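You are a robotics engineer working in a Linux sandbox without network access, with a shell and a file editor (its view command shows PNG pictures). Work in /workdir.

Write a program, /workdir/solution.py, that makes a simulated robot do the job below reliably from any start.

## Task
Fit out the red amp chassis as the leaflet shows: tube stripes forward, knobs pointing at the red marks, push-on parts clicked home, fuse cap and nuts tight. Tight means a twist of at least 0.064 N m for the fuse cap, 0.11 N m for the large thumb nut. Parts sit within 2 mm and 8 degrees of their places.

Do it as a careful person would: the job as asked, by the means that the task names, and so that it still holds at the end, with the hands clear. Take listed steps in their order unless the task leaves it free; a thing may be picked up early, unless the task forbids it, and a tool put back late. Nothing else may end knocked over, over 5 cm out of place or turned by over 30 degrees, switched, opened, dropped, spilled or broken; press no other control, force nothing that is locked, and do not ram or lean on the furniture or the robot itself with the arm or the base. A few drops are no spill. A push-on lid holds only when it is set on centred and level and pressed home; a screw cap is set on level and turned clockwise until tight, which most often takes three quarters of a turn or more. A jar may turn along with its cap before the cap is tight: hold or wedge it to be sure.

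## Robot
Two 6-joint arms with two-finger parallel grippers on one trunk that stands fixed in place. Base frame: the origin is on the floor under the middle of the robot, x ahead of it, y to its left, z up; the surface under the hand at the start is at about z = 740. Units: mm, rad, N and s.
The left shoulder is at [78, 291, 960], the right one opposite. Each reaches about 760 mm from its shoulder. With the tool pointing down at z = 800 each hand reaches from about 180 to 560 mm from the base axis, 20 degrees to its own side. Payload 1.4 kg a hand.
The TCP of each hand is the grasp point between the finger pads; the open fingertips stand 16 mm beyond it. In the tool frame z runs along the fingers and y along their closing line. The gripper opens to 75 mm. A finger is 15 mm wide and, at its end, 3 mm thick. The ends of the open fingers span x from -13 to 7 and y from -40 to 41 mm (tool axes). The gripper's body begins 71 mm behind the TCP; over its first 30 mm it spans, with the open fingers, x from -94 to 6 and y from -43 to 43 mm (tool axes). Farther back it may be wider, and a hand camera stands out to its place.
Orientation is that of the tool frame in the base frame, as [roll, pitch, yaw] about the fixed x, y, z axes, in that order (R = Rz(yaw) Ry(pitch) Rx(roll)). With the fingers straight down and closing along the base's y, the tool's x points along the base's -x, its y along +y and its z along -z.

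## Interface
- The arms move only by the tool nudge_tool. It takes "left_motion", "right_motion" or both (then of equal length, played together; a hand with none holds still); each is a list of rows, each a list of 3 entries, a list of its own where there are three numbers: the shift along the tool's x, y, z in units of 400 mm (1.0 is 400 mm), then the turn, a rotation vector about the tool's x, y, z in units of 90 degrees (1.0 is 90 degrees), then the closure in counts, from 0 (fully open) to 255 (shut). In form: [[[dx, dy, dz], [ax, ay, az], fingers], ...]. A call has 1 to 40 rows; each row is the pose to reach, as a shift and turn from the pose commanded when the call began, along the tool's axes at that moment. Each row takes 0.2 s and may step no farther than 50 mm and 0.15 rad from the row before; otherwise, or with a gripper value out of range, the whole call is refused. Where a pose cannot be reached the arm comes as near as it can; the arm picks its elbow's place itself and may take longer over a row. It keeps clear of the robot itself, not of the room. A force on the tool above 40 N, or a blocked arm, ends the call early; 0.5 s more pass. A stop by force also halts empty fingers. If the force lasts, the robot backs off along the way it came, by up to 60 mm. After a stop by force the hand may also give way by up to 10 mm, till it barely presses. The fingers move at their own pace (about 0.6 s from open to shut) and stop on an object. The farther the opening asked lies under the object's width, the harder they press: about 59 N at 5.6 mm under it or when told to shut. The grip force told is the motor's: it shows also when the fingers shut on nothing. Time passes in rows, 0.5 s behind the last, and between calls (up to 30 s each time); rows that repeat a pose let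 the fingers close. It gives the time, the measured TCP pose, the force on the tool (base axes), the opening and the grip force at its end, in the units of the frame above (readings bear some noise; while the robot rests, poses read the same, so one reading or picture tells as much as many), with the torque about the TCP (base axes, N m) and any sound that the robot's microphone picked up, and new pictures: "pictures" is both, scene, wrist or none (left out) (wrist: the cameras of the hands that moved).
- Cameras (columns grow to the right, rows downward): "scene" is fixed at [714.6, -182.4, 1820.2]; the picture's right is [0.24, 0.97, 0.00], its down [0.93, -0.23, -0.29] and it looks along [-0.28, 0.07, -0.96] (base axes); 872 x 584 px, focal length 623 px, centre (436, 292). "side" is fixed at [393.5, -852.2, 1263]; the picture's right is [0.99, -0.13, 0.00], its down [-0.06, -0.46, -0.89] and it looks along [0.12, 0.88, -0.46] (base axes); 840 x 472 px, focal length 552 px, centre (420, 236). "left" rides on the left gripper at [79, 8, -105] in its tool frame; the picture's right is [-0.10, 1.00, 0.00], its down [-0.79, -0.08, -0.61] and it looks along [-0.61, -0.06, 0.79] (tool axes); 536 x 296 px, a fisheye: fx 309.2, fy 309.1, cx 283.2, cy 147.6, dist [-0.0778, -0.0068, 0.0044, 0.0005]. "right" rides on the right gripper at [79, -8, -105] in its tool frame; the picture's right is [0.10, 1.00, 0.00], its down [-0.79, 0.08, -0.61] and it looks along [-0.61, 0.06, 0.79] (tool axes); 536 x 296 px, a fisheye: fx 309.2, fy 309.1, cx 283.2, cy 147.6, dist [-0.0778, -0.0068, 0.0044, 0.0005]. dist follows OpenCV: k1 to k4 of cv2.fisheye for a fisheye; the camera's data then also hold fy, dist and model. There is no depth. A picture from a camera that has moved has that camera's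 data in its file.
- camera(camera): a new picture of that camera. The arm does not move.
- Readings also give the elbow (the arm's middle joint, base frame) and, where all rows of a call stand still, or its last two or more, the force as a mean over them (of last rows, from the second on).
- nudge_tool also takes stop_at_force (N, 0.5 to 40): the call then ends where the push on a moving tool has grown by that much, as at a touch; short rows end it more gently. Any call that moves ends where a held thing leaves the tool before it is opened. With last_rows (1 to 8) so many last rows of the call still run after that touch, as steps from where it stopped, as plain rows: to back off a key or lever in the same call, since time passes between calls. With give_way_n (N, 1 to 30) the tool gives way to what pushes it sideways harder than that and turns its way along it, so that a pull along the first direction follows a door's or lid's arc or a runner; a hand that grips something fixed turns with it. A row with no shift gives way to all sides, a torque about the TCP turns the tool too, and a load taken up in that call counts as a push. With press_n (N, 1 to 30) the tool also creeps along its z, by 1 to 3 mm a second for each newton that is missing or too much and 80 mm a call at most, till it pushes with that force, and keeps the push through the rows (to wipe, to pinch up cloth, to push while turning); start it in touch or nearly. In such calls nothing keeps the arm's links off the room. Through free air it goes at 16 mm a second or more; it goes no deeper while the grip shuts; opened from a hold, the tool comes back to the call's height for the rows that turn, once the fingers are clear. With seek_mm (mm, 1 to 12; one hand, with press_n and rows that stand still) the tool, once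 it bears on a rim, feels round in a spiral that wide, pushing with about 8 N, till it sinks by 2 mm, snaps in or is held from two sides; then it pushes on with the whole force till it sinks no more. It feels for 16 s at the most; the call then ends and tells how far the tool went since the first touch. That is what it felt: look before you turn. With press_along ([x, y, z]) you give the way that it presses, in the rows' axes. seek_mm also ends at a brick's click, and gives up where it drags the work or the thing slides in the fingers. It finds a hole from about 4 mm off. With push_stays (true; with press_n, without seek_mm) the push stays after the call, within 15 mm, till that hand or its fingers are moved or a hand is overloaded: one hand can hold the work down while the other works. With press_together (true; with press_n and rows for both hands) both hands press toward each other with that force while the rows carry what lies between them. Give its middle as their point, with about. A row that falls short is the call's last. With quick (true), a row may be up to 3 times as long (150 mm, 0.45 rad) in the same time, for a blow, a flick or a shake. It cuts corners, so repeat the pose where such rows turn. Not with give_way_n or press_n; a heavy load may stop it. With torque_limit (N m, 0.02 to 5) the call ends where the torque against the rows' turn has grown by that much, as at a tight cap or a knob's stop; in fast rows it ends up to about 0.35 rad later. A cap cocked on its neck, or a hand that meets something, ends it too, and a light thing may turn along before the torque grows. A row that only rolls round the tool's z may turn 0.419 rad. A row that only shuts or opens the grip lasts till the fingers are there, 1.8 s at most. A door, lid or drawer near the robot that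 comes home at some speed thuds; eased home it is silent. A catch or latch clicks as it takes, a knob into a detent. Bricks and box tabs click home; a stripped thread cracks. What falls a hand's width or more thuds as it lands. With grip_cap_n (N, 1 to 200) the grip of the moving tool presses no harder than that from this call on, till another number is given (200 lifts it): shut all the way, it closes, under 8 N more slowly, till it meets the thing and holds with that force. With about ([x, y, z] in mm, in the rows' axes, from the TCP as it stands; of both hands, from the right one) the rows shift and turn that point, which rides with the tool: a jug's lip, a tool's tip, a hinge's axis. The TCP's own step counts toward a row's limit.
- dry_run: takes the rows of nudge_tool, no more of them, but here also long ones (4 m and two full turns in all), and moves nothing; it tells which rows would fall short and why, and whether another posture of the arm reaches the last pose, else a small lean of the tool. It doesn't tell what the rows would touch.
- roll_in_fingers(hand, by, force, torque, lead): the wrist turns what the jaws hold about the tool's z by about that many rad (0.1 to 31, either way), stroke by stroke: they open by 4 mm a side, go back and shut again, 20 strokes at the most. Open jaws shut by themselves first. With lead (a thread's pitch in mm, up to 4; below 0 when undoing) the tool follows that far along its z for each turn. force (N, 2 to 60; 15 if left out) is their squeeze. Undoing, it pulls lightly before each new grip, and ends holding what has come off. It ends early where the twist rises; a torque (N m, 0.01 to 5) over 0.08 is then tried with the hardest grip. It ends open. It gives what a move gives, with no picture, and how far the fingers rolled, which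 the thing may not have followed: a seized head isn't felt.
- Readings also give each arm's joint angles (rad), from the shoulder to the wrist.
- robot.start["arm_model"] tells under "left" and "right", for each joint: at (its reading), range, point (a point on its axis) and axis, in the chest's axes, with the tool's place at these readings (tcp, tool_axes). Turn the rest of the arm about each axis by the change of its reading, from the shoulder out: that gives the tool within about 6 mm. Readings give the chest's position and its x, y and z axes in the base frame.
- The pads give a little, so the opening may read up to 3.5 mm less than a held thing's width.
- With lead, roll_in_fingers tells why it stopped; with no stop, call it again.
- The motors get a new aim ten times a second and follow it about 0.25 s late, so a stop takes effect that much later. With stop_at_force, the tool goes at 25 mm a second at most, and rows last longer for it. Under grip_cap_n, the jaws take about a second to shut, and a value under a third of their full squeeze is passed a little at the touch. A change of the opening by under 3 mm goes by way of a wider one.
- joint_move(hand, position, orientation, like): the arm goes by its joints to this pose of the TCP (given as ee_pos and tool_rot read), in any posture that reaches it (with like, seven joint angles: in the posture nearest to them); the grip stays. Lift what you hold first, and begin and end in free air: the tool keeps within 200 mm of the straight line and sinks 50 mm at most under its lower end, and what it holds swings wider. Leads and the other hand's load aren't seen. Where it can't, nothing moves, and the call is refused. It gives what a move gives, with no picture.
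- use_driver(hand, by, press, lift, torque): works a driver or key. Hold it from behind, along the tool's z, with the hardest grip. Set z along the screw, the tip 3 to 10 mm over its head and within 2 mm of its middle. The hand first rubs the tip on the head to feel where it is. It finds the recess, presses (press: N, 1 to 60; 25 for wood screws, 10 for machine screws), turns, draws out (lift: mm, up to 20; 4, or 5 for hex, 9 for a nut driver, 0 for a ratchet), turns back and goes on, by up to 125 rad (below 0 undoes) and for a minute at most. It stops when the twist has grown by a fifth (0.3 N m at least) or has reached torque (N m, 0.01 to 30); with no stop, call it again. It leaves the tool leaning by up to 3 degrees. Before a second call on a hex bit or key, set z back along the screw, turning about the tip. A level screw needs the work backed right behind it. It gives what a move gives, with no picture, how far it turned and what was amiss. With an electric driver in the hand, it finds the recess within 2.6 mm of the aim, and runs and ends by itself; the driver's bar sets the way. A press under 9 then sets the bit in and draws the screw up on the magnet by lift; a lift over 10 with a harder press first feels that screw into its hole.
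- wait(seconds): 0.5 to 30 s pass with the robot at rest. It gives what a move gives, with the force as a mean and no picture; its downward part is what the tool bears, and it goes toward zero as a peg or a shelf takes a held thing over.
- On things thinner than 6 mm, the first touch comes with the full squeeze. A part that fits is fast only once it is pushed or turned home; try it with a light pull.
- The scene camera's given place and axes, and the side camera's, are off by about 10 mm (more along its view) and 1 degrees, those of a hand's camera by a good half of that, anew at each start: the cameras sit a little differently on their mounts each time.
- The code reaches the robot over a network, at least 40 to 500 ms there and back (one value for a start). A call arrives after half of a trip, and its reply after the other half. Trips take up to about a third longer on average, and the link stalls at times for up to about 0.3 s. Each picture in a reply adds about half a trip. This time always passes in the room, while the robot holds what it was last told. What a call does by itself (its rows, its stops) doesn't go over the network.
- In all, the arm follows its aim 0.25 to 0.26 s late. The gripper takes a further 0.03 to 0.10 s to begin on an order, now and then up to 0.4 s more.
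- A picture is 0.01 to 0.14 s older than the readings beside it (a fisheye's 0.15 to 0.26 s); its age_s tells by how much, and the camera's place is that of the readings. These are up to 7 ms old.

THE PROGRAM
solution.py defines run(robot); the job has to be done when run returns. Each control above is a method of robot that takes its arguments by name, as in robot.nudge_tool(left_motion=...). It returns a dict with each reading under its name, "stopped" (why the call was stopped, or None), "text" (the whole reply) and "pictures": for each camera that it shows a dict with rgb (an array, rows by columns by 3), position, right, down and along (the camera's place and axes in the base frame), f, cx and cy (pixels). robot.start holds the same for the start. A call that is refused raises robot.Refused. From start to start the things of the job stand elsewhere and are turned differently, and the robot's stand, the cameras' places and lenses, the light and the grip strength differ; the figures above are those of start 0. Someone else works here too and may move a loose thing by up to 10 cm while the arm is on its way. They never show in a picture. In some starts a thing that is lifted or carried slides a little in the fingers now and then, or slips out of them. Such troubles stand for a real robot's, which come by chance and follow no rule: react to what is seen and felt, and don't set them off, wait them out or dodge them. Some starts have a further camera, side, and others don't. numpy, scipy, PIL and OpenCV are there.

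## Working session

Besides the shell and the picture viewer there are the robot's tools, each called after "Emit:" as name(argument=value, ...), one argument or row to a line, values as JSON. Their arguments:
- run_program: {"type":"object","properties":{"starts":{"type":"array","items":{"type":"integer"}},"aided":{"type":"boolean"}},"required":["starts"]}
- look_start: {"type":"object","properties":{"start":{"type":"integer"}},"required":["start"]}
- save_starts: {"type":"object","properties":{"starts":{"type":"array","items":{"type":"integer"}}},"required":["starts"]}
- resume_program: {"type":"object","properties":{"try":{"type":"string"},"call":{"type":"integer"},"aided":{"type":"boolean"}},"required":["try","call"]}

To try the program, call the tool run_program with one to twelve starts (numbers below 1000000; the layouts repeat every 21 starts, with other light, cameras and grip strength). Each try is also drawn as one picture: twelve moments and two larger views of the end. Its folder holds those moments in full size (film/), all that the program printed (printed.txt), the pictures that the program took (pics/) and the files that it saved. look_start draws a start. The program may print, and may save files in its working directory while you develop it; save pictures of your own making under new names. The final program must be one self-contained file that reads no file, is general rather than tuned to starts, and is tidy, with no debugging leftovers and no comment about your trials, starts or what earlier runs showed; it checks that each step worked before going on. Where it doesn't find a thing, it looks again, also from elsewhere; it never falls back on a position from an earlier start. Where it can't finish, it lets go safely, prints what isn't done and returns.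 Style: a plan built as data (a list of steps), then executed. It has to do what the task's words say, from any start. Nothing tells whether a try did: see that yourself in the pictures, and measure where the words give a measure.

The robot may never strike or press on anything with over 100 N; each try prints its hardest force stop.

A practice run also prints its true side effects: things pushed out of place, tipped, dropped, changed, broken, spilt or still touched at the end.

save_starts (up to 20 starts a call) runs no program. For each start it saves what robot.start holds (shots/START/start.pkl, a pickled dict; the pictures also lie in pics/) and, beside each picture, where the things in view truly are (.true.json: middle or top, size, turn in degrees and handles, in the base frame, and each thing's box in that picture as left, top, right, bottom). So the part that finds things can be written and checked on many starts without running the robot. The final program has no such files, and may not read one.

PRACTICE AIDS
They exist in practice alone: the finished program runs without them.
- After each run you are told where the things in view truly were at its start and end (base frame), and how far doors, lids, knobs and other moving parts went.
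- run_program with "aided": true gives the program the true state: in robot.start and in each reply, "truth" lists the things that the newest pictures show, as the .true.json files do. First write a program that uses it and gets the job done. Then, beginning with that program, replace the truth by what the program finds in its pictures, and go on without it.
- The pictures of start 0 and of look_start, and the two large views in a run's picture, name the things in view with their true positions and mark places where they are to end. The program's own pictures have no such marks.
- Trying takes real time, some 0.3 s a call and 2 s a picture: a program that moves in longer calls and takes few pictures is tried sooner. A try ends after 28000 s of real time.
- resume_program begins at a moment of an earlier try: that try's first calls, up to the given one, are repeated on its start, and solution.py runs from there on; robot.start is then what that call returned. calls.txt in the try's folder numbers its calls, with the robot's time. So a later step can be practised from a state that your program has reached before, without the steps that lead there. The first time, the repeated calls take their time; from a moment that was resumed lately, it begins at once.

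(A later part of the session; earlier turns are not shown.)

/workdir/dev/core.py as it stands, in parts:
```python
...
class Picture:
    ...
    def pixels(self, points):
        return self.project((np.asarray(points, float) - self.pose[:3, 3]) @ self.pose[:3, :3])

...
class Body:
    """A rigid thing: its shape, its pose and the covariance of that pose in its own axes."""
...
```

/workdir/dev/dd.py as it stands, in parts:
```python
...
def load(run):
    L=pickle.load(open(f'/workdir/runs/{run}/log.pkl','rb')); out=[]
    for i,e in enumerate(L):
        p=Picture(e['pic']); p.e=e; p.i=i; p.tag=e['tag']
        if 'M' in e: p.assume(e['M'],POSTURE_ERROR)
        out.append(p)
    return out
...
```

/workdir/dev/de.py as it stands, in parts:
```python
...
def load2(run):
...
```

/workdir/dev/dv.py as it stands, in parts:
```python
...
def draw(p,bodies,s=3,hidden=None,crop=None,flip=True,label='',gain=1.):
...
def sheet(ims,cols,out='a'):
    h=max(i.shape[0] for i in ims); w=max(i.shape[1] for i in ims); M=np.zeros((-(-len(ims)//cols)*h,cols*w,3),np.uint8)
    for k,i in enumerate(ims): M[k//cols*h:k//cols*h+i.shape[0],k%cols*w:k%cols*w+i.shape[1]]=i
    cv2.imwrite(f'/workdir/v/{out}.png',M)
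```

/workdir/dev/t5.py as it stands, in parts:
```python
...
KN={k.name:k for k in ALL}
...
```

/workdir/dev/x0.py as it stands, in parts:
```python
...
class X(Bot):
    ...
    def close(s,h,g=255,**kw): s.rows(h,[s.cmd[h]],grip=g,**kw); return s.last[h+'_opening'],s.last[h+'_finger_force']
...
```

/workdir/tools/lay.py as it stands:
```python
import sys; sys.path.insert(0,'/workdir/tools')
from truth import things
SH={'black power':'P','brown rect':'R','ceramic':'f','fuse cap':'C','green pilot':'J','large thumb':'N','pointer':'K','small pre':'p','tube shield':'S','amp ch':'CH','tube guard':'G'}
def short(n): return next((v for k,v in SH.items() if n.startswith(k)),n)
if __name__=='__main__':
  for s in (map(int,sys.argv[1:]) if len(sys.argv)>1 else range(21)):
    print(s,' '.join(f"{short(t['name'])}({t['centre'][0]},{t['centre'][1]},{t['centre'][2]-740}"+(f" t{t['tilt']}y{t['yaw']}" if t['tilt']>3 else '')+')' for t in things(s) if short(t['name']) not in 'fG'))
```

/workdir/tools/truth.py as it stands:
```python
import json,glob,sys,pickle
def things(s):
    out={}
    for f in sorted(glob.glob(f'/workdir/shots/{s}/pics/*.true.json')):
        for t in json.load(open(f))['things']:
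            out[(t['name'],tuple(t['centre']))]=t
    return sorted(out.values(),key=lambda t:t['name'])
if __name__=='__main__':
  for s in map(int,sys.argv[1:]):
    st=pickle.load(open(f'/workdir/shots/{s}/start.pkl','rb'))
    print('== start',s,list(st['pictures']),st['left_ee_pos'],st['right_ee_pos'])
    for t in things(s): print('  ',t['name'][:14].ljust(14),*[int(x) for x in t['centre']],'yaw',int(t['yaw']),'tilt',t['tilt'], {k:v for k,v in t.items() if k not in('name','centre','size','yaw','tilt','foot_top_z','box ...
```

```bash
cd /workdir; cat dev/xa.py; python3 tools/lay.py | cut -c1-420
```

```text
# ---- aided experiment helpers
import os, pickle, time
np.set_printoptions(suppress=True, precision=1, linewidth=200)
NAMES={'small pre':PREAMP,'black power':POWER,'brown rect':RECTIFIER,'tube shield':SHIELD,'pointer':KNOB,'ceramic':FUSE,'green pilot':JEWEL,'fuse cap':CAP,'large thumb':NUT,'tube guard':GUARD}
def kind_of(name): return next((v for k,v in NAMES.items() if name.startswith(k)),None)
def startno(): return int(re.search(r'start(\d+)',os.getcwd()).group(1))
class Logged:
    """robot wrapper that keeps every picture with the readings and the truth"""
    def __init__(s,robot): s.r=robot; s.start=robot.start; s.Refused=robot.Refused; s.log=[]; s.last=robot.start; s.tag=''; s.truth=robot.start.get('truth'); s.calls=[]
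    def __getattr__(s,name):
        def call(**k):
            r=getattr(s.r,name)(**k)
            if name=='camera':
                s.truth=r.get('truth'); s.log.append(dict(cam=k['camera'],tag=s.tag,pic=r['pictures'][k['camera']],read={a:b for a,b in s.last.items() if a not in('pictures','text','truth')},truth=s.truth))
            elif name!='dry_run': s.last=r
            return r
        return call
def look_from(arm,target,dist,yaw,pitch):
    M=pointing((0,0,0),yaw*DEG,pitch*DEG); C=M@arm.mount
    return shift(*(np.array(target)-C[:3,3]-C[:3,Z]*dist+C[:3,Y]*dist*.15))@M
class Lab:
    def __init__(s,robot):
        s.robot=Logged(robot); s.world=w=World(); s.planner=Planner(w); T=robot.start['truth']
        s.c=np.r_[[t for t in T if t['name']=='tube guard'][0]['centre'][:2],0]+(167,0,0)
        w.base=w.trunk.pose=shift(*-s.c); w.chassis.pose=shift(*(np.r_[T[0]['centre'][:2],0]-s.c)); w.chassis.cov=spread((1e-3,1e-3,.3),(.5,.5,1e-2))
        for t in T:
            if kind_of(t['name']): w.parts.append(Part(kind_of(t['name']),s.tpose(t),spread(1,1)))
        w.others.append(Body(Fixture(None,[box(230,400,-300,300,740,1050)]),np.eye(4),None))
        s.arms={h:Arm(s.robot,h,w) for h in SIDE}
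    def tpose(s,t):
        k=kind_of(t['name']); return shift(*(np.array(t['centre'])-s.c))@turn(Z,(t['yaw']+90)*DEG)@turn(Y,t['tilt']*DEG*(t['tilt']>4))@shift(z=-k.height/2)
    def true(s,part):
        c=[t for t in s.robot.truth if kind_of(t['name']) is part.shape]
        return min(c,key=lambda t:length(s.tpose(t)[:3,3]-part.pose[:3,3])) if c else None
    def save(s): pickle.dump(s.robot.log,open('log.pkl','wb'))
    def go(s,arm,pose):
        arm.local=np.eye(4); arm.bias=np.zeros(6); q=arm.solve(pose) if pose.shape==(4,4) else pose
        if arm.leeway(q)<0: raise Trouble('unreachable')
        arm.follow(s.planner.route(arm,q))
    def park(s,arm): s.go(arm,np.array([arm.side*1.3,-.1,1.8,1.3,0,0]))
    def snap(s,arm,tag,rough=False,anchor=False):
        s.robot.tag=tag; p=arm.picture(); w=s.world
        if arm.part: arm.part.pose=p.pose@inverse(arm.mount)@arm.held
        if rough: p.assume(p.pose,spread(3.5,15)); aim_roughly(p,[w.chassis,w.board],9,6)
        n=adjust(p,[w.chassis,w.board],(8,6,4,3,2,2) if rough else (5,4,3,2,2),w.hidden); good=sum(g for _,g in n)
        if good>(100 if rough else 40):
            arm.learn(p)
            if anchor: arm.anchor(p)
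        s.robot.log[-1].update(M=p.pose,mount=arm.mount,n=n,c=s.c,held=arm.held,kind=arm.part and arm.part.shape.name,opening=arm.opening)
        return p,good
    def calib(s,arm):
        k=arm.side; arm.open_to(75)
        for i,(t,d,y,pi) in enumerate([((-50,90),320,0,10),((-50,60),290,-70,15),((-50,60),270,-30,30),((-40,200),300,40,10)]):
            try: s.go(arm,look_from(arm,(t[0],t[1]*k,807),d,y*k,pi))
            except Trouble as e: print('cal',e); continue
            if i==0: s.robot.tag='mount'; arm.find_mount()
            s.snap(arm,'cal',len(arm.sightings)<3)
    def begin(s,*hands):
        for a in s.arms.values(): a.synchronise()
        for a in s.arms.values(): s.park(a)
        for h in hands:
            s.calib(s.arms[h])
            if h!=hands[-1]: s.park(s.arms[h])
    def info(s,arm,tag):
        r=arm.reading; P=(arm.pose()@arm.held) if arm.part else arm.pose()
        print(tag,'t%d'%r['time_s'],P[:3,3],'F',np.array(r[arm.hand+'_ft_force']),'o',arm.opening,*arm.sounds); arm.sounds.clear(); return P
    def show(s,arm,part,tag,anchor=True):
        p,good=s.snap(arm,tag,anchor=anchor); t=s.true(part)
        print(' ',len(s.robot.log)-1,tag,'fit%d'%good,'est',(arm.pose()@arm.held)[:3,3] if arm.part else '','true',t and (s.tpose(t)[:3,3],int(wrapped((t['yaw']+90)*DEG)/DEG),t['tilt']),*arm.sounds); arm.sounds.clear(); return t
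    def pick(s,arm,part,move):
        M=part.pose@move.grasp; arm.open_to(move.width+FINGER_ROOM+2); pre=s.planner.standoff(arm,M,arm.opening)
        s.go(arm,pre); s.snap(arm,'pre '+part.shape.name,anchor=True); arm.slide(M); arm.settle(M,.7); G=arm.pose(); arm.shut(part.shape.squeeze)
        held=inverse(G)@part.pose; held[1,3]=0 if part.shape is not GUARD else (inverse(move.grasp))[1,3]; arm.part,arm.held=part,held
        print('picked',part.shape.name,'pitch%d'%(np.arccos(-M[2,2])/DEG),'o',arm.opening,'f',arm.reading[arm.hand+'_finger_force'],'off',(inverse(M)@G)[:3,3]); arm.slide(shift(z=30)@M)
    def release(s,arm,width):
        part=arm.part; part.pose=arm.pose()@arm.held; M=arm.pose(); arm.part=arm.held=None
        arm.open_to(width+FINGER_ROOM); arm.slide(s.planner.standoff(arm,M,arm.opening))
    def bring(s,arm,part,goal,lift):
        for _ in range(4):
            m=s.planner.plan(arm,part,goal,lift); print('plan %.1f'%m.cost,m.final)
            if m.cost>=NEVER: raise Trouble('no plan')
            s.pick(arm,part,m); M=m.target@inverse(arm.held)
            if m.final: s.go(arm,shift(z=lift)@M); s.width=m.width; return m.target
            s.go(arm,shift(z=25)@M); arm.settle(shift(z=6)@M); arm.slide(shift(z=-3)@M,speed=3); s.release(arm,m.width)
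            t=s.show(arm,part,'put'); part.pose=s.tpose(t)
    def nearest(s,kind,arm): return min((p for p in s.world.parts if p.shape is kind and not p.fitted and p.pose[2,2]>.99),key=lambda p:length(p.pose[:2,3]-arm.root()[:2,3]))
def spiral(radius,n=30,turns=3.75):
    t=np.linspace(0,1,n); return shift(radius*t*np.cos(t*turns*2*np.pi),radius*t*np.sin(t*turns*2*np.pi),0)
0 CH(510.0,-5.0,101.0) P(640.0,-160.0,15.0 t92y5.0) P(642.0,-270.0,43.0) R(496.0,-358.0,26.0 t78y144.0) C(407.0,-220.0,20.0) J(328.0,-357.0,18.0) N(290.0,-221.0,5.0) K(301.0,226.0,19.0) K(372.0,313.0,19.0) K(466.0,348.0,19.0) p(540.0,230.0,40.0) p(557.0,378.0,28.0) S(373.0,413.0,33.0) S(321.0,141.0,42.0)
1 CH(410.0,-105.0,101.0) P(511.0,-342.0,52.0) P(507.0,-423.0,52.0) R(341.0,-447.0,27.0 t87y68.0) C(290.0,-323.0,20.0) J(402.0,-492.0,9.0) N(237.0,-328.0,14.0) K(283.0,124.0,19.0) K(216.0,146.0,19.0) K(239.0,274.0,10.0) p(479.0,157.0,20.0 t90y-162.0) p(413.0,267.0,28.0) S(309.0,289.0,14.0 t90y-1.0) S(224.0,79.0,42.0)
2 CH(510.0,-55.0,101.0) P(488.0,-321.0,24.0 t92y-91.0) P(604.0,-355.0,52.0) R(431.0,-403.0,26.0 t78y-180.0) C(410.0,-290.0,20.0) J(607.0,-272.0,18.0) N(331.0,-218.0,14.0) K(377.0,179.0,19.0) K(287.0,190.0,13.0 t29y173.0) K(418.0,267.0,19.0) p(504.0,217.0,37.0) p(546.0,281.0,37.0) S(338.0,101.0,42.0) S(408.0,323.0,33.0)
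3 CH(408.0,27.0,101.0) P(535.0,-219.0,43.0) P(446.0,-391.0,19.0 t101y-56.0) R(411.0,-389.0,21.0 t100y0.0) C(349.0,-204.0,20.0) J(570.0,-329.0,8.0 t49y54.0) N(247.0,-150.0,14.0) K(251.0,171.0,19.0) K(314.0,254.0,19.0) K(246.0,290.0,19.0) p(435.0,254.0,26.0 t69y-172.0) p(421.0,342.0,37.0) S(518.0,228.0,42.0) S(338.0,329.0,42.0)
4 CH(410.0,45.0,101.0) P(460.0,-190.0,54.0) P(460.0,-265.0,54.0) R(396.0,-310.0,26.0 t82y125.0) C(331.0,-246.0,20.0) J(548.0,-157.0,9.0 t180y-13.0) N(210.0,-101.0,14.0) K(217.0,275.0,19.0) K(320.0,335.0,19.0) K(236.0,352.0,19.0) p(446.0,308.0,37.0) p(456.0,389.0,37.0) S(447.0,448.0,33.0) S(317.0,446.0,33.0)
5 CH(410.0,45.0,101.0) P(580.0,-181.0,15.0 t93y90.0) P(388.0,-224.0,24.0 t92y-130.0) R(350.0,-345.0,18.0 t87y117.0) C(312.0,-152.0,20.0) J(281.0,-111.0,18.0) N(238.0,-104.0,14.0) K(263.0,251.0,19.0) K(282.0,300.0,19.0) K(305.0,497.0,10.0) p(401.0,267.0,37.0) p(417.0,327.0,37.0) S(493.0,358.0,42.0) S(587.0,358.0,33.0)
6 CH(460.0,-55.0,101.0) P(544.0,-282.0,52.0) P(562.0,-338.0,52.0) R(415.0,-404.0,27.0 t87y-102.0) C(391.0,-263.0,20.0) J(287.0,-350.0,18.0) N(265.0,-244.0,14.0) K(350.0,168.0,19.0) K(295.0,208.0,19.0) K(317.0,350.0,10.0) p(485.0,218.0,37.0) p(485.0,347.0,28.0) S(540.0,213.0,42.0) S(431.0,349.0,33.0)
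7 CH(510.0,95.0,101.0) P(597.0,-164.0,52.0) P(642.0,-241.0,43.0) R(456.0,-324.0,18.0 t87y49.0) C(450.0,-129.0,20.0) J(411.0,-297.0,9.0) N(356.0,-88.0,14.0) K(278.0,300.0,10.0) K(362.0,324.0,19.0) K(276.0,369.0,11.0 t90y-100.0) p(516.0,333.0,37.0) p(536.0,452.0,37.0) S(654.0,292.0,14.0 t90y-119.0) S(433.0,495.0,33.0)
8 CH(560.0,-5.0,101.0) P(610.0,-240.0,54.0) P(661.0,-344.0,52.0) R(565.0,-366.0,26.0 t78y160.0) C(425.0,-276.0,20.0) J(686.0,-171.0,9.0) N(360.0,-169.0,14.0) K(366.0,215.0,19.0) K(509.0,262.0,19.0) K(420.0,373.0,11.0 t90y156.0) p(621.0,235.0,37.0) p(587.0,341.0,37.0) S(560.0,227.0,42.0) S(468.0,331.0,42.0)
9 CH(560.0,-5.0,101.0) P(693.0,-285.0,43.0) P(709.0,-324.0,16.0 t92y-109.0) R(511.0,-345.0,27.0 t87y57.0) C(437.0,-291.0,20.0) J(716.0,-298.0,8.0 t90y-25.0) N(417.0,-217.0,14.0) K(389.0,194.0,19.0) K(365.0,248.0,19.0) K(395.0,318.0,19.0) p(588.0,265.0,37.0) p(570.0,332.0,37.0) S(736.0,160.0,33.0) S(484.0,197.0,42.0)
10 CH(510.0,-5.0,101.0) P(631.0,-276.0,43.0) P(644.0,-337.0,43.0) R(588.0,-438.0,18.0 t87y121.0) C(428.0,-201.0,20.0) J(524.0,-377.0,9.0 t137y88.0) N(388.0,-185.0,14.0) K(354.0,180.0,19.0) K(424.0,207.0,19.0) K(351.0,274.0,19.0) p(582.0,195.0,19.0 t90y47.0) p(524.0,260.0,37.0) S(402.0,314.0,42.0) S(586.0,329.0,42.0)
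11 CH(560.0,45.0,101.0) P(549.0,-155.0,24.0 t92y-104.0) P(681.0,-239.0,43.0) R(462.0,-228.0,27.0 t87y47.0) C(412.0,-140.0,20.0) J(455.0,-149.0,18.0) N(372.0,-146.0,14.0) K(354.0,285.0,19.0) K(482.0,332.0,19.0) K(337.0,355.0,10.0) p(540.0,322.0,19.0 t90y113.0) p(586.0,421.0,28.0) S(388.0,362.0,42.0) S(631.0,319.0,42.0)
12 CH(510.0,45.0,101.0) P(650.0,-164.0,19.0 t101y107.0) P(504.0,-393.0,15.0 t93y88.0) R(441.0,-280.0,27.0 t86y175.0) C(397.0,-153.0,20.0) J(507.0,-420.0,8.0 t90y-32.0) N(334.0,-135.0,14.0) K(353.0,219.0,19.0) K(412.0,289.0,19.0) K(464.0,391.0,19.0) p(540.0,280.0,40.0) p(540.0,393.0,37.0) S(622.0,439.0,14.0 t90y-15.0) S(354.0,437.0,33.0)
13 CH(460.0,95.0,101.0) P(643.0,-162.0,15.0 t92y-167.0) P(498.0,-292.0,20.0 t101y174.0) R(372.0,-366.0,18.0 t87y-130.0) C(342.0,-115.0,20.0) J(260.0,-189.0,18.0) N(294.0,-126.0,14.0) K(217.0,276.0,9.0 t110y138.0) K(322.0,332.0,19.0) K(272.0,366.0,19.0) p(490.0,330.0,40.0) p(508.0,415.0,37.0) S(556.0,363.0,42.0) S(610.0,179.0,33.0)
14 CH(560.0,95.0,101.0) P(701.0,-129.0,15.0 t92y-83.0) P(610.0,-215.0,54.0) R(421.0,-194.0,27.0 t87y22.0) C(471.0,-100.0,20.0) J(665.0,-206.0,18.0) N(384.0,-48.0,14.0) K(384.0,280.0,19.0) K(473.0,362.0,19.0) K(490.0,449.0,19.0) p(619.0,324.0,37.0) p(601.0,493.0,28.0) S(436.0,267.0,42.0) S(408.0,487.0,33.0)
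15 CH(510.0,-5.0,101.0) P(599.0,-251.0,52.0) P(560.0,-315.0,54.0) R(460.0,-241.0,27.0 t87y19.0) C(419.0,-219.0,20.0) J(429.0,-385.0,9.0) N(280.0,-215.0,5.0) N(350.0,-265.0,14.0) K(382.0,173.0,19.0) K(282.0,212.0,10.0) K(312.0,303.0,19.0) p(517.0,221.0,37.0) p(512.0,314.0,37.0) S(462.0,397.0,33.0) S(341.0,393.0,14.0 t90y-23.0)
16 CH(510.0,45.0,101.0) P(652.0,-151.0,43.0) P(653.0,-242.0,43.0) R(519.0,-333.0,21.0 t102y20.0) C(453.0,-153.0,20.0) J(303.0,-273.0,18.0) N(366.0,-142.0,14.0) K(316.0,252.0,19.0) K(324.0,348.0,19.0) K(285.0,409.0,10.0) p(525.0,383.0,37.0) p(568.0,431.0,28.0) S(465.0,389.0,42.0) S(658.0,349.0,14.0 t90y-82.0)
17 CH(460.0,95.0,101.0) P(598.0,-195.0,43.0) P(472.0,-296.0,15.0 t92y131.0) R(439.0,-282.0,52.0) C(382.0,-159.0,20.0) J(401.0,-105.0,18.0) N(356.0,-104.0,14.0) K(407.0,293.0,19.0) K(216.0,325.0,9.0 t110y34.0) K(264.0,394.0,19.0) p(499.0,304.0,37.0) p(504.0,416.0,37.0) S(276.0,243.0,42.0) S(414.0,452.0,42.0)
18 CH(510.0,-105.0,101.0) P(560.0,-340.0,54.0) P(572.0,-448.0,52.0) R(509.0,-464.0,27.0 t86y-98.0) C(444.0,-352.0,20.0) J(338.0,-400.0,18.0) N(323.0,-248.0,14.0) K(372.0,111.0,19.0) K(422.0,164.0,19.0) K(322.0,299.0,10.0) p(559.0,162.0,37.0) p(512.0,247.0,37.0) S(364.0,48.0,42.0) S(504.0,185.0,42.0)
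19 CH(560.0,-5.0,101.0) P(652.0,-209.0,52.0) P(610.0,-315.0,54.0) R(513.0,-341.0,28.0 t86y-124.0) C(486.0,-245.0,20.0) J(439.0,-179.0,18.0) N(330.0,-189.0,5.0) K(383.0,194.0,19.0) K(472.0,218.0,19.0) K(356.0,290.0,19.0) p(563.0,275.0,37.0) p(609.0,352.0,37.0) S(713.0,256.0,14.0 t90y2.0) S(333.0,6.0,33.0)
20 CH(460.0,45.0,101.0) P(555.0,-162.0,52.0) P(510.0,-265.0,54.0) R(407.0,-290.0,27.0 t87y50.0) C(337.0,-232.0,20.0) J(605.0,-127.0,9.0) N(234.0,-145.0,5.0) K(377.0,275.0,19.0) K(332.0,300.0,19.0) K(265.0,342.0,19.0) p(516.0,293.0,37.0) p(528.0,332.0,37.0) S(388.0,361.0,42.0) S(468.0,449.0,33.0)
```

View /workdir/start0/pics/000_scene.png

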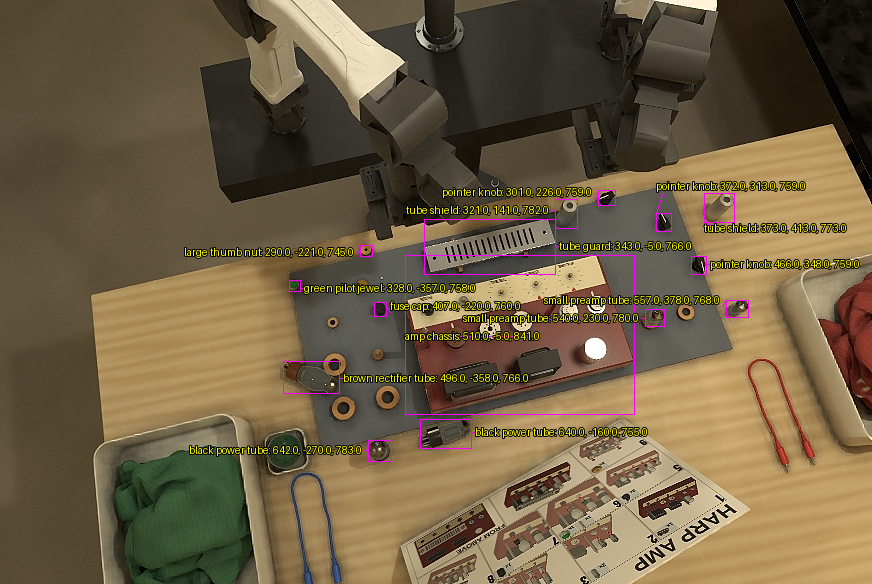

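```bash
cd /workdir/dev; ls /tmp/found*.pkl /tmp/close.pkl | wc -l; python3 t6.py | cut -c1-260 | head -120
```

```text
22
== preamp tube 40 missed []
  score [ 3. 12. 22.] d0 [0.11 0.26 1.25] [0.88 0.92 1.54] d [0.12 0.26 1.47] [0.77 0.88 1.25] fit [0.22 0.4  0.59] t0.4
  BAD 1.49 sc37 d[-0.72  0.73  2.92] t0/0 dy102
  BAD 2.44 sc7 d[14.88 -1.32 -0.3 ] t0/0 dy-36
  BAD 2.49 sc21 d[ 0.71 -1.72  3.03] t0/0 dy-178
  BAD 3.49 sc18 d[-0.53  3.07  2.92] t0/0 dy-154
  BAD 4.44 sc22 d[ 0.12 -0.19  2.8 ] t0/0 dy77
  BAD 5.44 sc14 d[-0.03 -0.55  2.94] t0/0 dy-49
  BAD 6.44 sc22 d[-0.68 -0.51  3.12] t0/0 dy-93
  BAD 6.49 sc40 d[-1.56  1.97  3.03] t0/0 dy153
  BAD 7.49 sc32 d[-0.49  1.28  3.03] t0/0 dy-172
  BAD 9.46 sc23 d[0.18 0.7  2.75] t0/0 dy12
  BAD 10.46 sc3 d[ 22.84 -34.25   3.06] t104/90 dy120
  BAD 11.44 sc23 d[2.92 1.98 2.61] t89/90 dy93
  BAD 11.49 sc37 d[2.61 0.89 0.37] t0/0 dy177
  BAD 12.49 sc29 d[-0.44  0.71  2.7 ] t0/0 dy44
  BAD 13.49 sc21 d[-0.17  2.04  2.38] t0/0 dy54
  BAD 14.44 sc23 d[-0.33 -0.54  2.56] t0/0 dy5
  BAD 15.51 sc13 d[ 0.31 -0.48  2.79] t0/0 dy34
  BAD 17.55 sc17 d[ 0.41 -0.66  3.15] t0/0 dy-61
  BAD 19.49 sc28 d[0.07 0.43 3.02] t0/0 dy-58
  BAD 20.44 sc5 d[19.58 -0.14  0.05] t0/0 dy110
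  BAD 20.49 sc23 d[0.37 0.15 2.97] t0/0 dy4
  marks  0/-5 0/-142 L12 0/120 2/-108(2.44) 7/89(2.49) L15 0/-55 4/-1 6/93(4.49) 6/5 2/35(5.49) 0/-36 0/-117 0/-114 0/-64 1/6 0/-14 L0 7/-3 L3 0/-69 0/-2 7/-1 0/9 8/-3 0/101 0/-115 0/-154 1/-2 8/1 0/-135 0/-47 6/-88(17.55) 0/-12 8/-2 0/-4 0/59 0/164 2/4
== shield 39 missed [16]
  score [ 7. 12. 27.] d0 [0.07 0.48 0.09] [1.08 1.3  0.6 ] d [-0.03  0.44  0.19] [1.13 1.2  0.64] fit [0.21 0.32 0.59] t0.4
  BAD 2.47 sc17 d[0.72 1.76 0.7 ] t180/0 dy-7
  BAD 2.52 sc47 d[ 0.13  0.36 -0.54] t180/0 dy95
  BAD 3.47 sc12 d[  0.41 -10.29   0.39] t0/0 dy5
  BAD 3.52 sc20 d[ 0.05 -1.56  0.17] t180/0 dy-169
  BAD 4.47 sc20 d[-0.32  0.68  0.21] t180/0 dy8
  BAD 5.52 sc35 d[ 2.88 -0.76  0.38] t180/0 dy156
  BAD 7.47 sc7 d[-22.39 -15.29   4.06] t84/90 dy137
  BAD 7.52 sc36 d[-0.77  2.56  0.8 ] t180/0 dy-126
  BAD 9.49 sc40 d[ 4.8  -3.48  0.03] t0/0 dy74
  BAD 9.54 sc8 d[  5.25 -16.15   0.17] t0/0 dy143
  BAD 10.49 sc28 d[ 0.17  0.47 -0.18] t180/0 dy-29
  BAD 10.54 sc40 d[1.05 1.24 0.73] t180/0 dy-83
  BAD 12.52 sc31 d[-3.08  1.62  0.14] t0/0 dy42
  BAD 13.52 sc31 d[ 1.3  -1.35  0.1 ] t180/0 dy-113
  BAD 14.47 sc23 d[ 0.21 -0.53  0.17] t180/0 dy-19
  BAD 14.52 sc70 d[-1.93  2.73  0.35] t0/0 dy15
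  BAD 15.54 sc21 d[-2.13 -0.08  2.77] t97/90 dy123
  BAD 16.47 sc24 d[-1.13  2.55 -0.09] t180/0 dy-78
  BAD 17.53 sc16 d[  6.87 -25.78  -0.27] t180/0 dy-85
  BAD 17.58 sc15 d[-0.31  0.51 -0.18] t180/0 dy90
  BAD 18.47 sc18 d[14.69  8.79 -0.  ] t180/0 dy-177
  BAD 19.47 sc17 d[-27.35 -19.91   2.07] t87/90 dy-33
  BAD 19.52 sc12 d[37.6   8.03 -8.66] t88/0 dy-4
  marks  0:[-1.  0.] 1:[5. 0.] 2:[0. 0.] 2:[0. 0.] 3:[-3.  0.] 3:[ 0. 11.] 4:[ 0. -1.] 5:[-3.  0.] 5:[ 0. 12.] 6:[0. 0.] 7:[-3.  0.] 7:[0. 9.] 9:[1. 0.] 9:[-3.  0.] 10:[0. 8.] 10:[0. 0.] 11:[0. 0.] 12:[0. 0.] 13:[1. 0.] 13:[ 0. 11.] 14:[0. 0.] 14:[0. 0.] 15:[-
== power tube 43 missed []
  score [27. 31. 50.] d0 [ 0.49 -0.41  0.72] [1.44 1.02 1.3 ] d [ 0.96 -0.31  0.69] [1.13 1.03 1.26] fit [0.27 0.41 0.5 ] t0.5
  BAD 0.26 sc85 d[1.11 1.48 2.85] t0/0 dy3
  BAD 2.23 sc45 d[-0.36 -1.37  2.85] t88/92 dy-111
  BAD 3.26 sc62 d[ 0.   -1.21  2.2 ] t94/101 dy60
  BAD 5.23 sc68 d[ 1.33 -2.49  1.65] t93/93 dy60
  BAD 5.26 sc31 d[-1.22  0.29  3.24] t86/92 dy-113
  BAD 7.23 sc28 d[ 3.45 10.41 -0.33] t0/0 dy-172
  BAD 7.26 sc55 d[ 3.08 -1.2  -0.53] t0/0 dy-93
  BAD 9.21 sc93 d[ 2.57 -2.29 -0.3 ] t0/0 dy9
  BAD 10.23 sc41 d[ 1.72 -1.47  1.68] t0/0 dy105
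  BAD 10.26 sc33 d[27.94 19.83 -0.2 ] t0/0 dy-98
  BAD 11.23 sc43 d[-0.46 -4.34  5.52] t92/92 dy-67
  BAD 13.23 sc48 d[-11.79 -13.52   3.42] t93/92 dy-163
  BAD 13.26 sc68 d[-0.26 -0.86  2.56] t96/101 dy-136
  BAD 16.23 sc34 d[ 2.17 -0.2   2.57] t0/0 dy-27
  BAD 16.26 sc81 d[2.98 0.36 2.01] t0/0 dy24
  BAD 17.23 sc60 d[ 2.9  -3.2   1.27] t0/0 dy131
  BAD 17.26 sc28 d[13.87 11.6   9.58] t99/92 dy132
  BAD 18.23 sc42 d[ 3.4  -0.24 -0.29] t0/0 dy-0
  BAD 18.26 sc43 d[ 0.48 -2.65  1.94] t0/0 dy-17
  marks  L7 8/-0 2/1 0/-24 L0 0/-73 0/-103 L0 8/1 8/3 L4 L0 10/-2 8/-3 0/-43 7/-15(7.26) 8/2 4/3 5/-0 L0 0/-144 0/1 L2 8/5 L0 L5 L0 L4 L0 8/0 8/2 8/2 13/-3 6/6 0/-100 L0 L4 8/-0 4/-2 0/-4 6/3 0/0 8/-1
== rectifier 21 missed []
  score [11. 23. 53.] d0 [-0.32 -0.03  1.34] [1.23 1.12 1.14] d [-0.1  -0.35  0.35] [0.86 1.09 1.14] fit [0.31 0.39 0.55] t0.5
  BAD 2.29 sc23 d[-1.43 -2.05 -0.5 ] t78/78 dy-132
  BAD 4.29 sc24 d[-0.94 -0.71  1.15] t93/82 dy71
  BAD 8.29 sc40 d[-0.89 -2.02  1.82] t85/78 dy131
  BAD 10.29 sc92 d[ 2.63 -5.16  0.25] t86/87 dy120
  BAD 11.29 sc37 d[ 1.45 -0.35  2.69] t94/87 dy137
  BAD 15.27 sc21 d[ 10.19 -55.42  -1.03] t87/87 dy107
  BAD 17.41 sc11 d[ 6.59 -8.96  3.26] t79/78 dy-45
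  marks  L0 L0 L0 L0 L0 L6 L0 L0 L0 L0 L0 L8 L0 L5 L8 L0 L0 L7 L0 L0 L0
== knob 56 missed [2, 7, 11]
  score [ 4. 13. 25.] d0 [ 0.27 -0.15  0.05] [0.92 1.12 0.36] d [ 0.58 -0.24  0.12] [1.08 1.1  0.49] fit [0.29 0.39 0.58] t0.5
  BAD 0.54 sc13 d[ 3.36  1.83 -0.41] t109/0 dy-30
  BAD 1.54 sc20 d[-0.59 -4.02 -0.64] t99/0 dy63
  BAD 1.58 sc9 d[-5.   -0.59 -0.4 ] t0/0 dy-1
  BAD 2.54 sc29 d[-1.56 -2.03 -0.51] t0/0 dy-4
  BAD 4.54 sc14 d[-66.46   0.07  -3.58] t91/0 dy-54
  BAD 4.58 sc18 d[ 0.74 10.7  -1.17] t112/0 dy-84
  BAD 5.58 sc15 d[ 6.52  3.66 -0.09] t0/0 dy3
  BAD 11.56 sc27 d[ 2.95 -0.8  -0.05] t0/0 dy1
  BAD 12.58 sc14 d[ 3.58  0.38 -0.12] t0/0 dy-2
  BAD 13.54 sc29 d[-2.38 -0.59  2.48] t97/110 dy-148
  BAD 13.56 sc20 d[-0.61  3.07  0.03] t180/0 dy-19
  BAD 13.58 sc12 d[-4.48  5.23  0.18] t180/0 dy176
  BAD 15.56 sc21 d[ 1.14 -2.95  7.91] t116/0 dy18
  BAD 17.62 sc27 d[-0.98  1.08  0.83] t97/110 dy-40
  BAD 17.64 sc13 d[ 3.74 -2.05  0.04] t0/0 dy10
  BAD 18.56 sc38 d[ 1.05 -0.83  0.07] t0/0 dy5
  BAD 19.56 sc24 d[ 1.02 -2.85 -0.  ] t0/0 dy4
  BAD 20.58 sc14 d[-1.8   3.36  1.84] t17/0 dy-3
== jewel 17 missed [4, 7, 9]
  score [3. 4. 7.] d0 [0.55 0.01 0.5 ] [0.88 0.59 0.15] d [ 0.76 -0.    0.57] [0.99 0.58 0.35] fit [0.28 0.42 0.51] t0.4
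  BAD 2.32 sc6 d[ 0.09 -3.99 -0.45] t49/0 dy121
  BAD 10.32 sc5 d[ 2.73 -0.59 -0.14] t138/137 dy-33
  BAD 11.32 sc13 d[4.33 3.95 0.2 ] t49/0 dy61
  BAD 12.32 sc5 d[-3.48 -2.28 -0.01] t91/90 dy5
  BAD 14.32 sc8 d[ 2.79 -0.45  0.17] t0/0 dy-15
  BAD 16.32 sc4 d[24.51 61.4  -1.23] t90/0 dy109
  BAD 18.32 sc3 d[ -8.2  -13.47  -0.82] t91/0 dy-163
== fuse cap 20 missed []
  score [ 7. 14. 24.] d0 [0.33 0.09 0.5 ] [0.56 0.52 0.  ] d [0.35 0.37 0.96] [0.32 0.43 0.24] fit [0.28 0.57 0.78] t0.4
  BAD 10.34 sc7 d[ 2.27  3.34 -1.37] t89/0 dy46
== thumb nut 21 missed []
  score [11. 15. 21.] d0 [0.33 0.68 0.84] [1.34 0.98 0.79] d [-0.1   0.69  1.08] [1.06 0.93 0.66] fit [0.44 0.52 0.76] t0.4
  BAD 0.36 sc21 d[-2.19 -1.77  0.9 ] t0/0 dy-172
  BAD 1.36 sc25 d[-2.73  0.39  0.3 ] t0/0 dy123
  BAD 2.36 sc18 d[0.05 0.96 2.57] t34/0 dy124
  BAD 6.36 sc15 d[-0.43 -0.7   4.64] t90/0 dy-51
```

```bash
cd /workdir/dev; cat > o10.py <<'E'
from t5 import *
R=pickle.load(open('/tmp/close.pkl','rb')); ims=[]
for a in sys.argv[1:]:
    n,i=map(int,a.split('.')); w,P=load2(n); r=next(r for r in R if r[0]==n and r[3] and r[3]['i'][0]==i); k=KN[r[1]]; t=r[4]
    for j in r[3]['i'][:2]:
        p=next(p for p in P if p.i==j); b=Body(k,r[3]['pose'],None)
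        im=draw(p,[w.chassis,w.board,b],s=1.5,hidden=None,flip=False,gain=1.3); u=(p.pixels(np.array(t['centre'])-w.c)*1.5).astype(int); cv2.drawMarker(im,tuple(u),(0,0,255),0,9)
        im=np.ascontiguousarray(im[::-1,::-1]); cv2.putText(im,f"{n}.{j} sd{np.sqrt(np.diag(p.e['cov'])[3:]).round(1)}",(3,14),0,.5,(0,255,255),1); ims.append(im)
sheet(ims,2)
E
rm -f ../v/a.png; python3 o10.py 7.23 10.26 9.49
```

```text
(no output)
```

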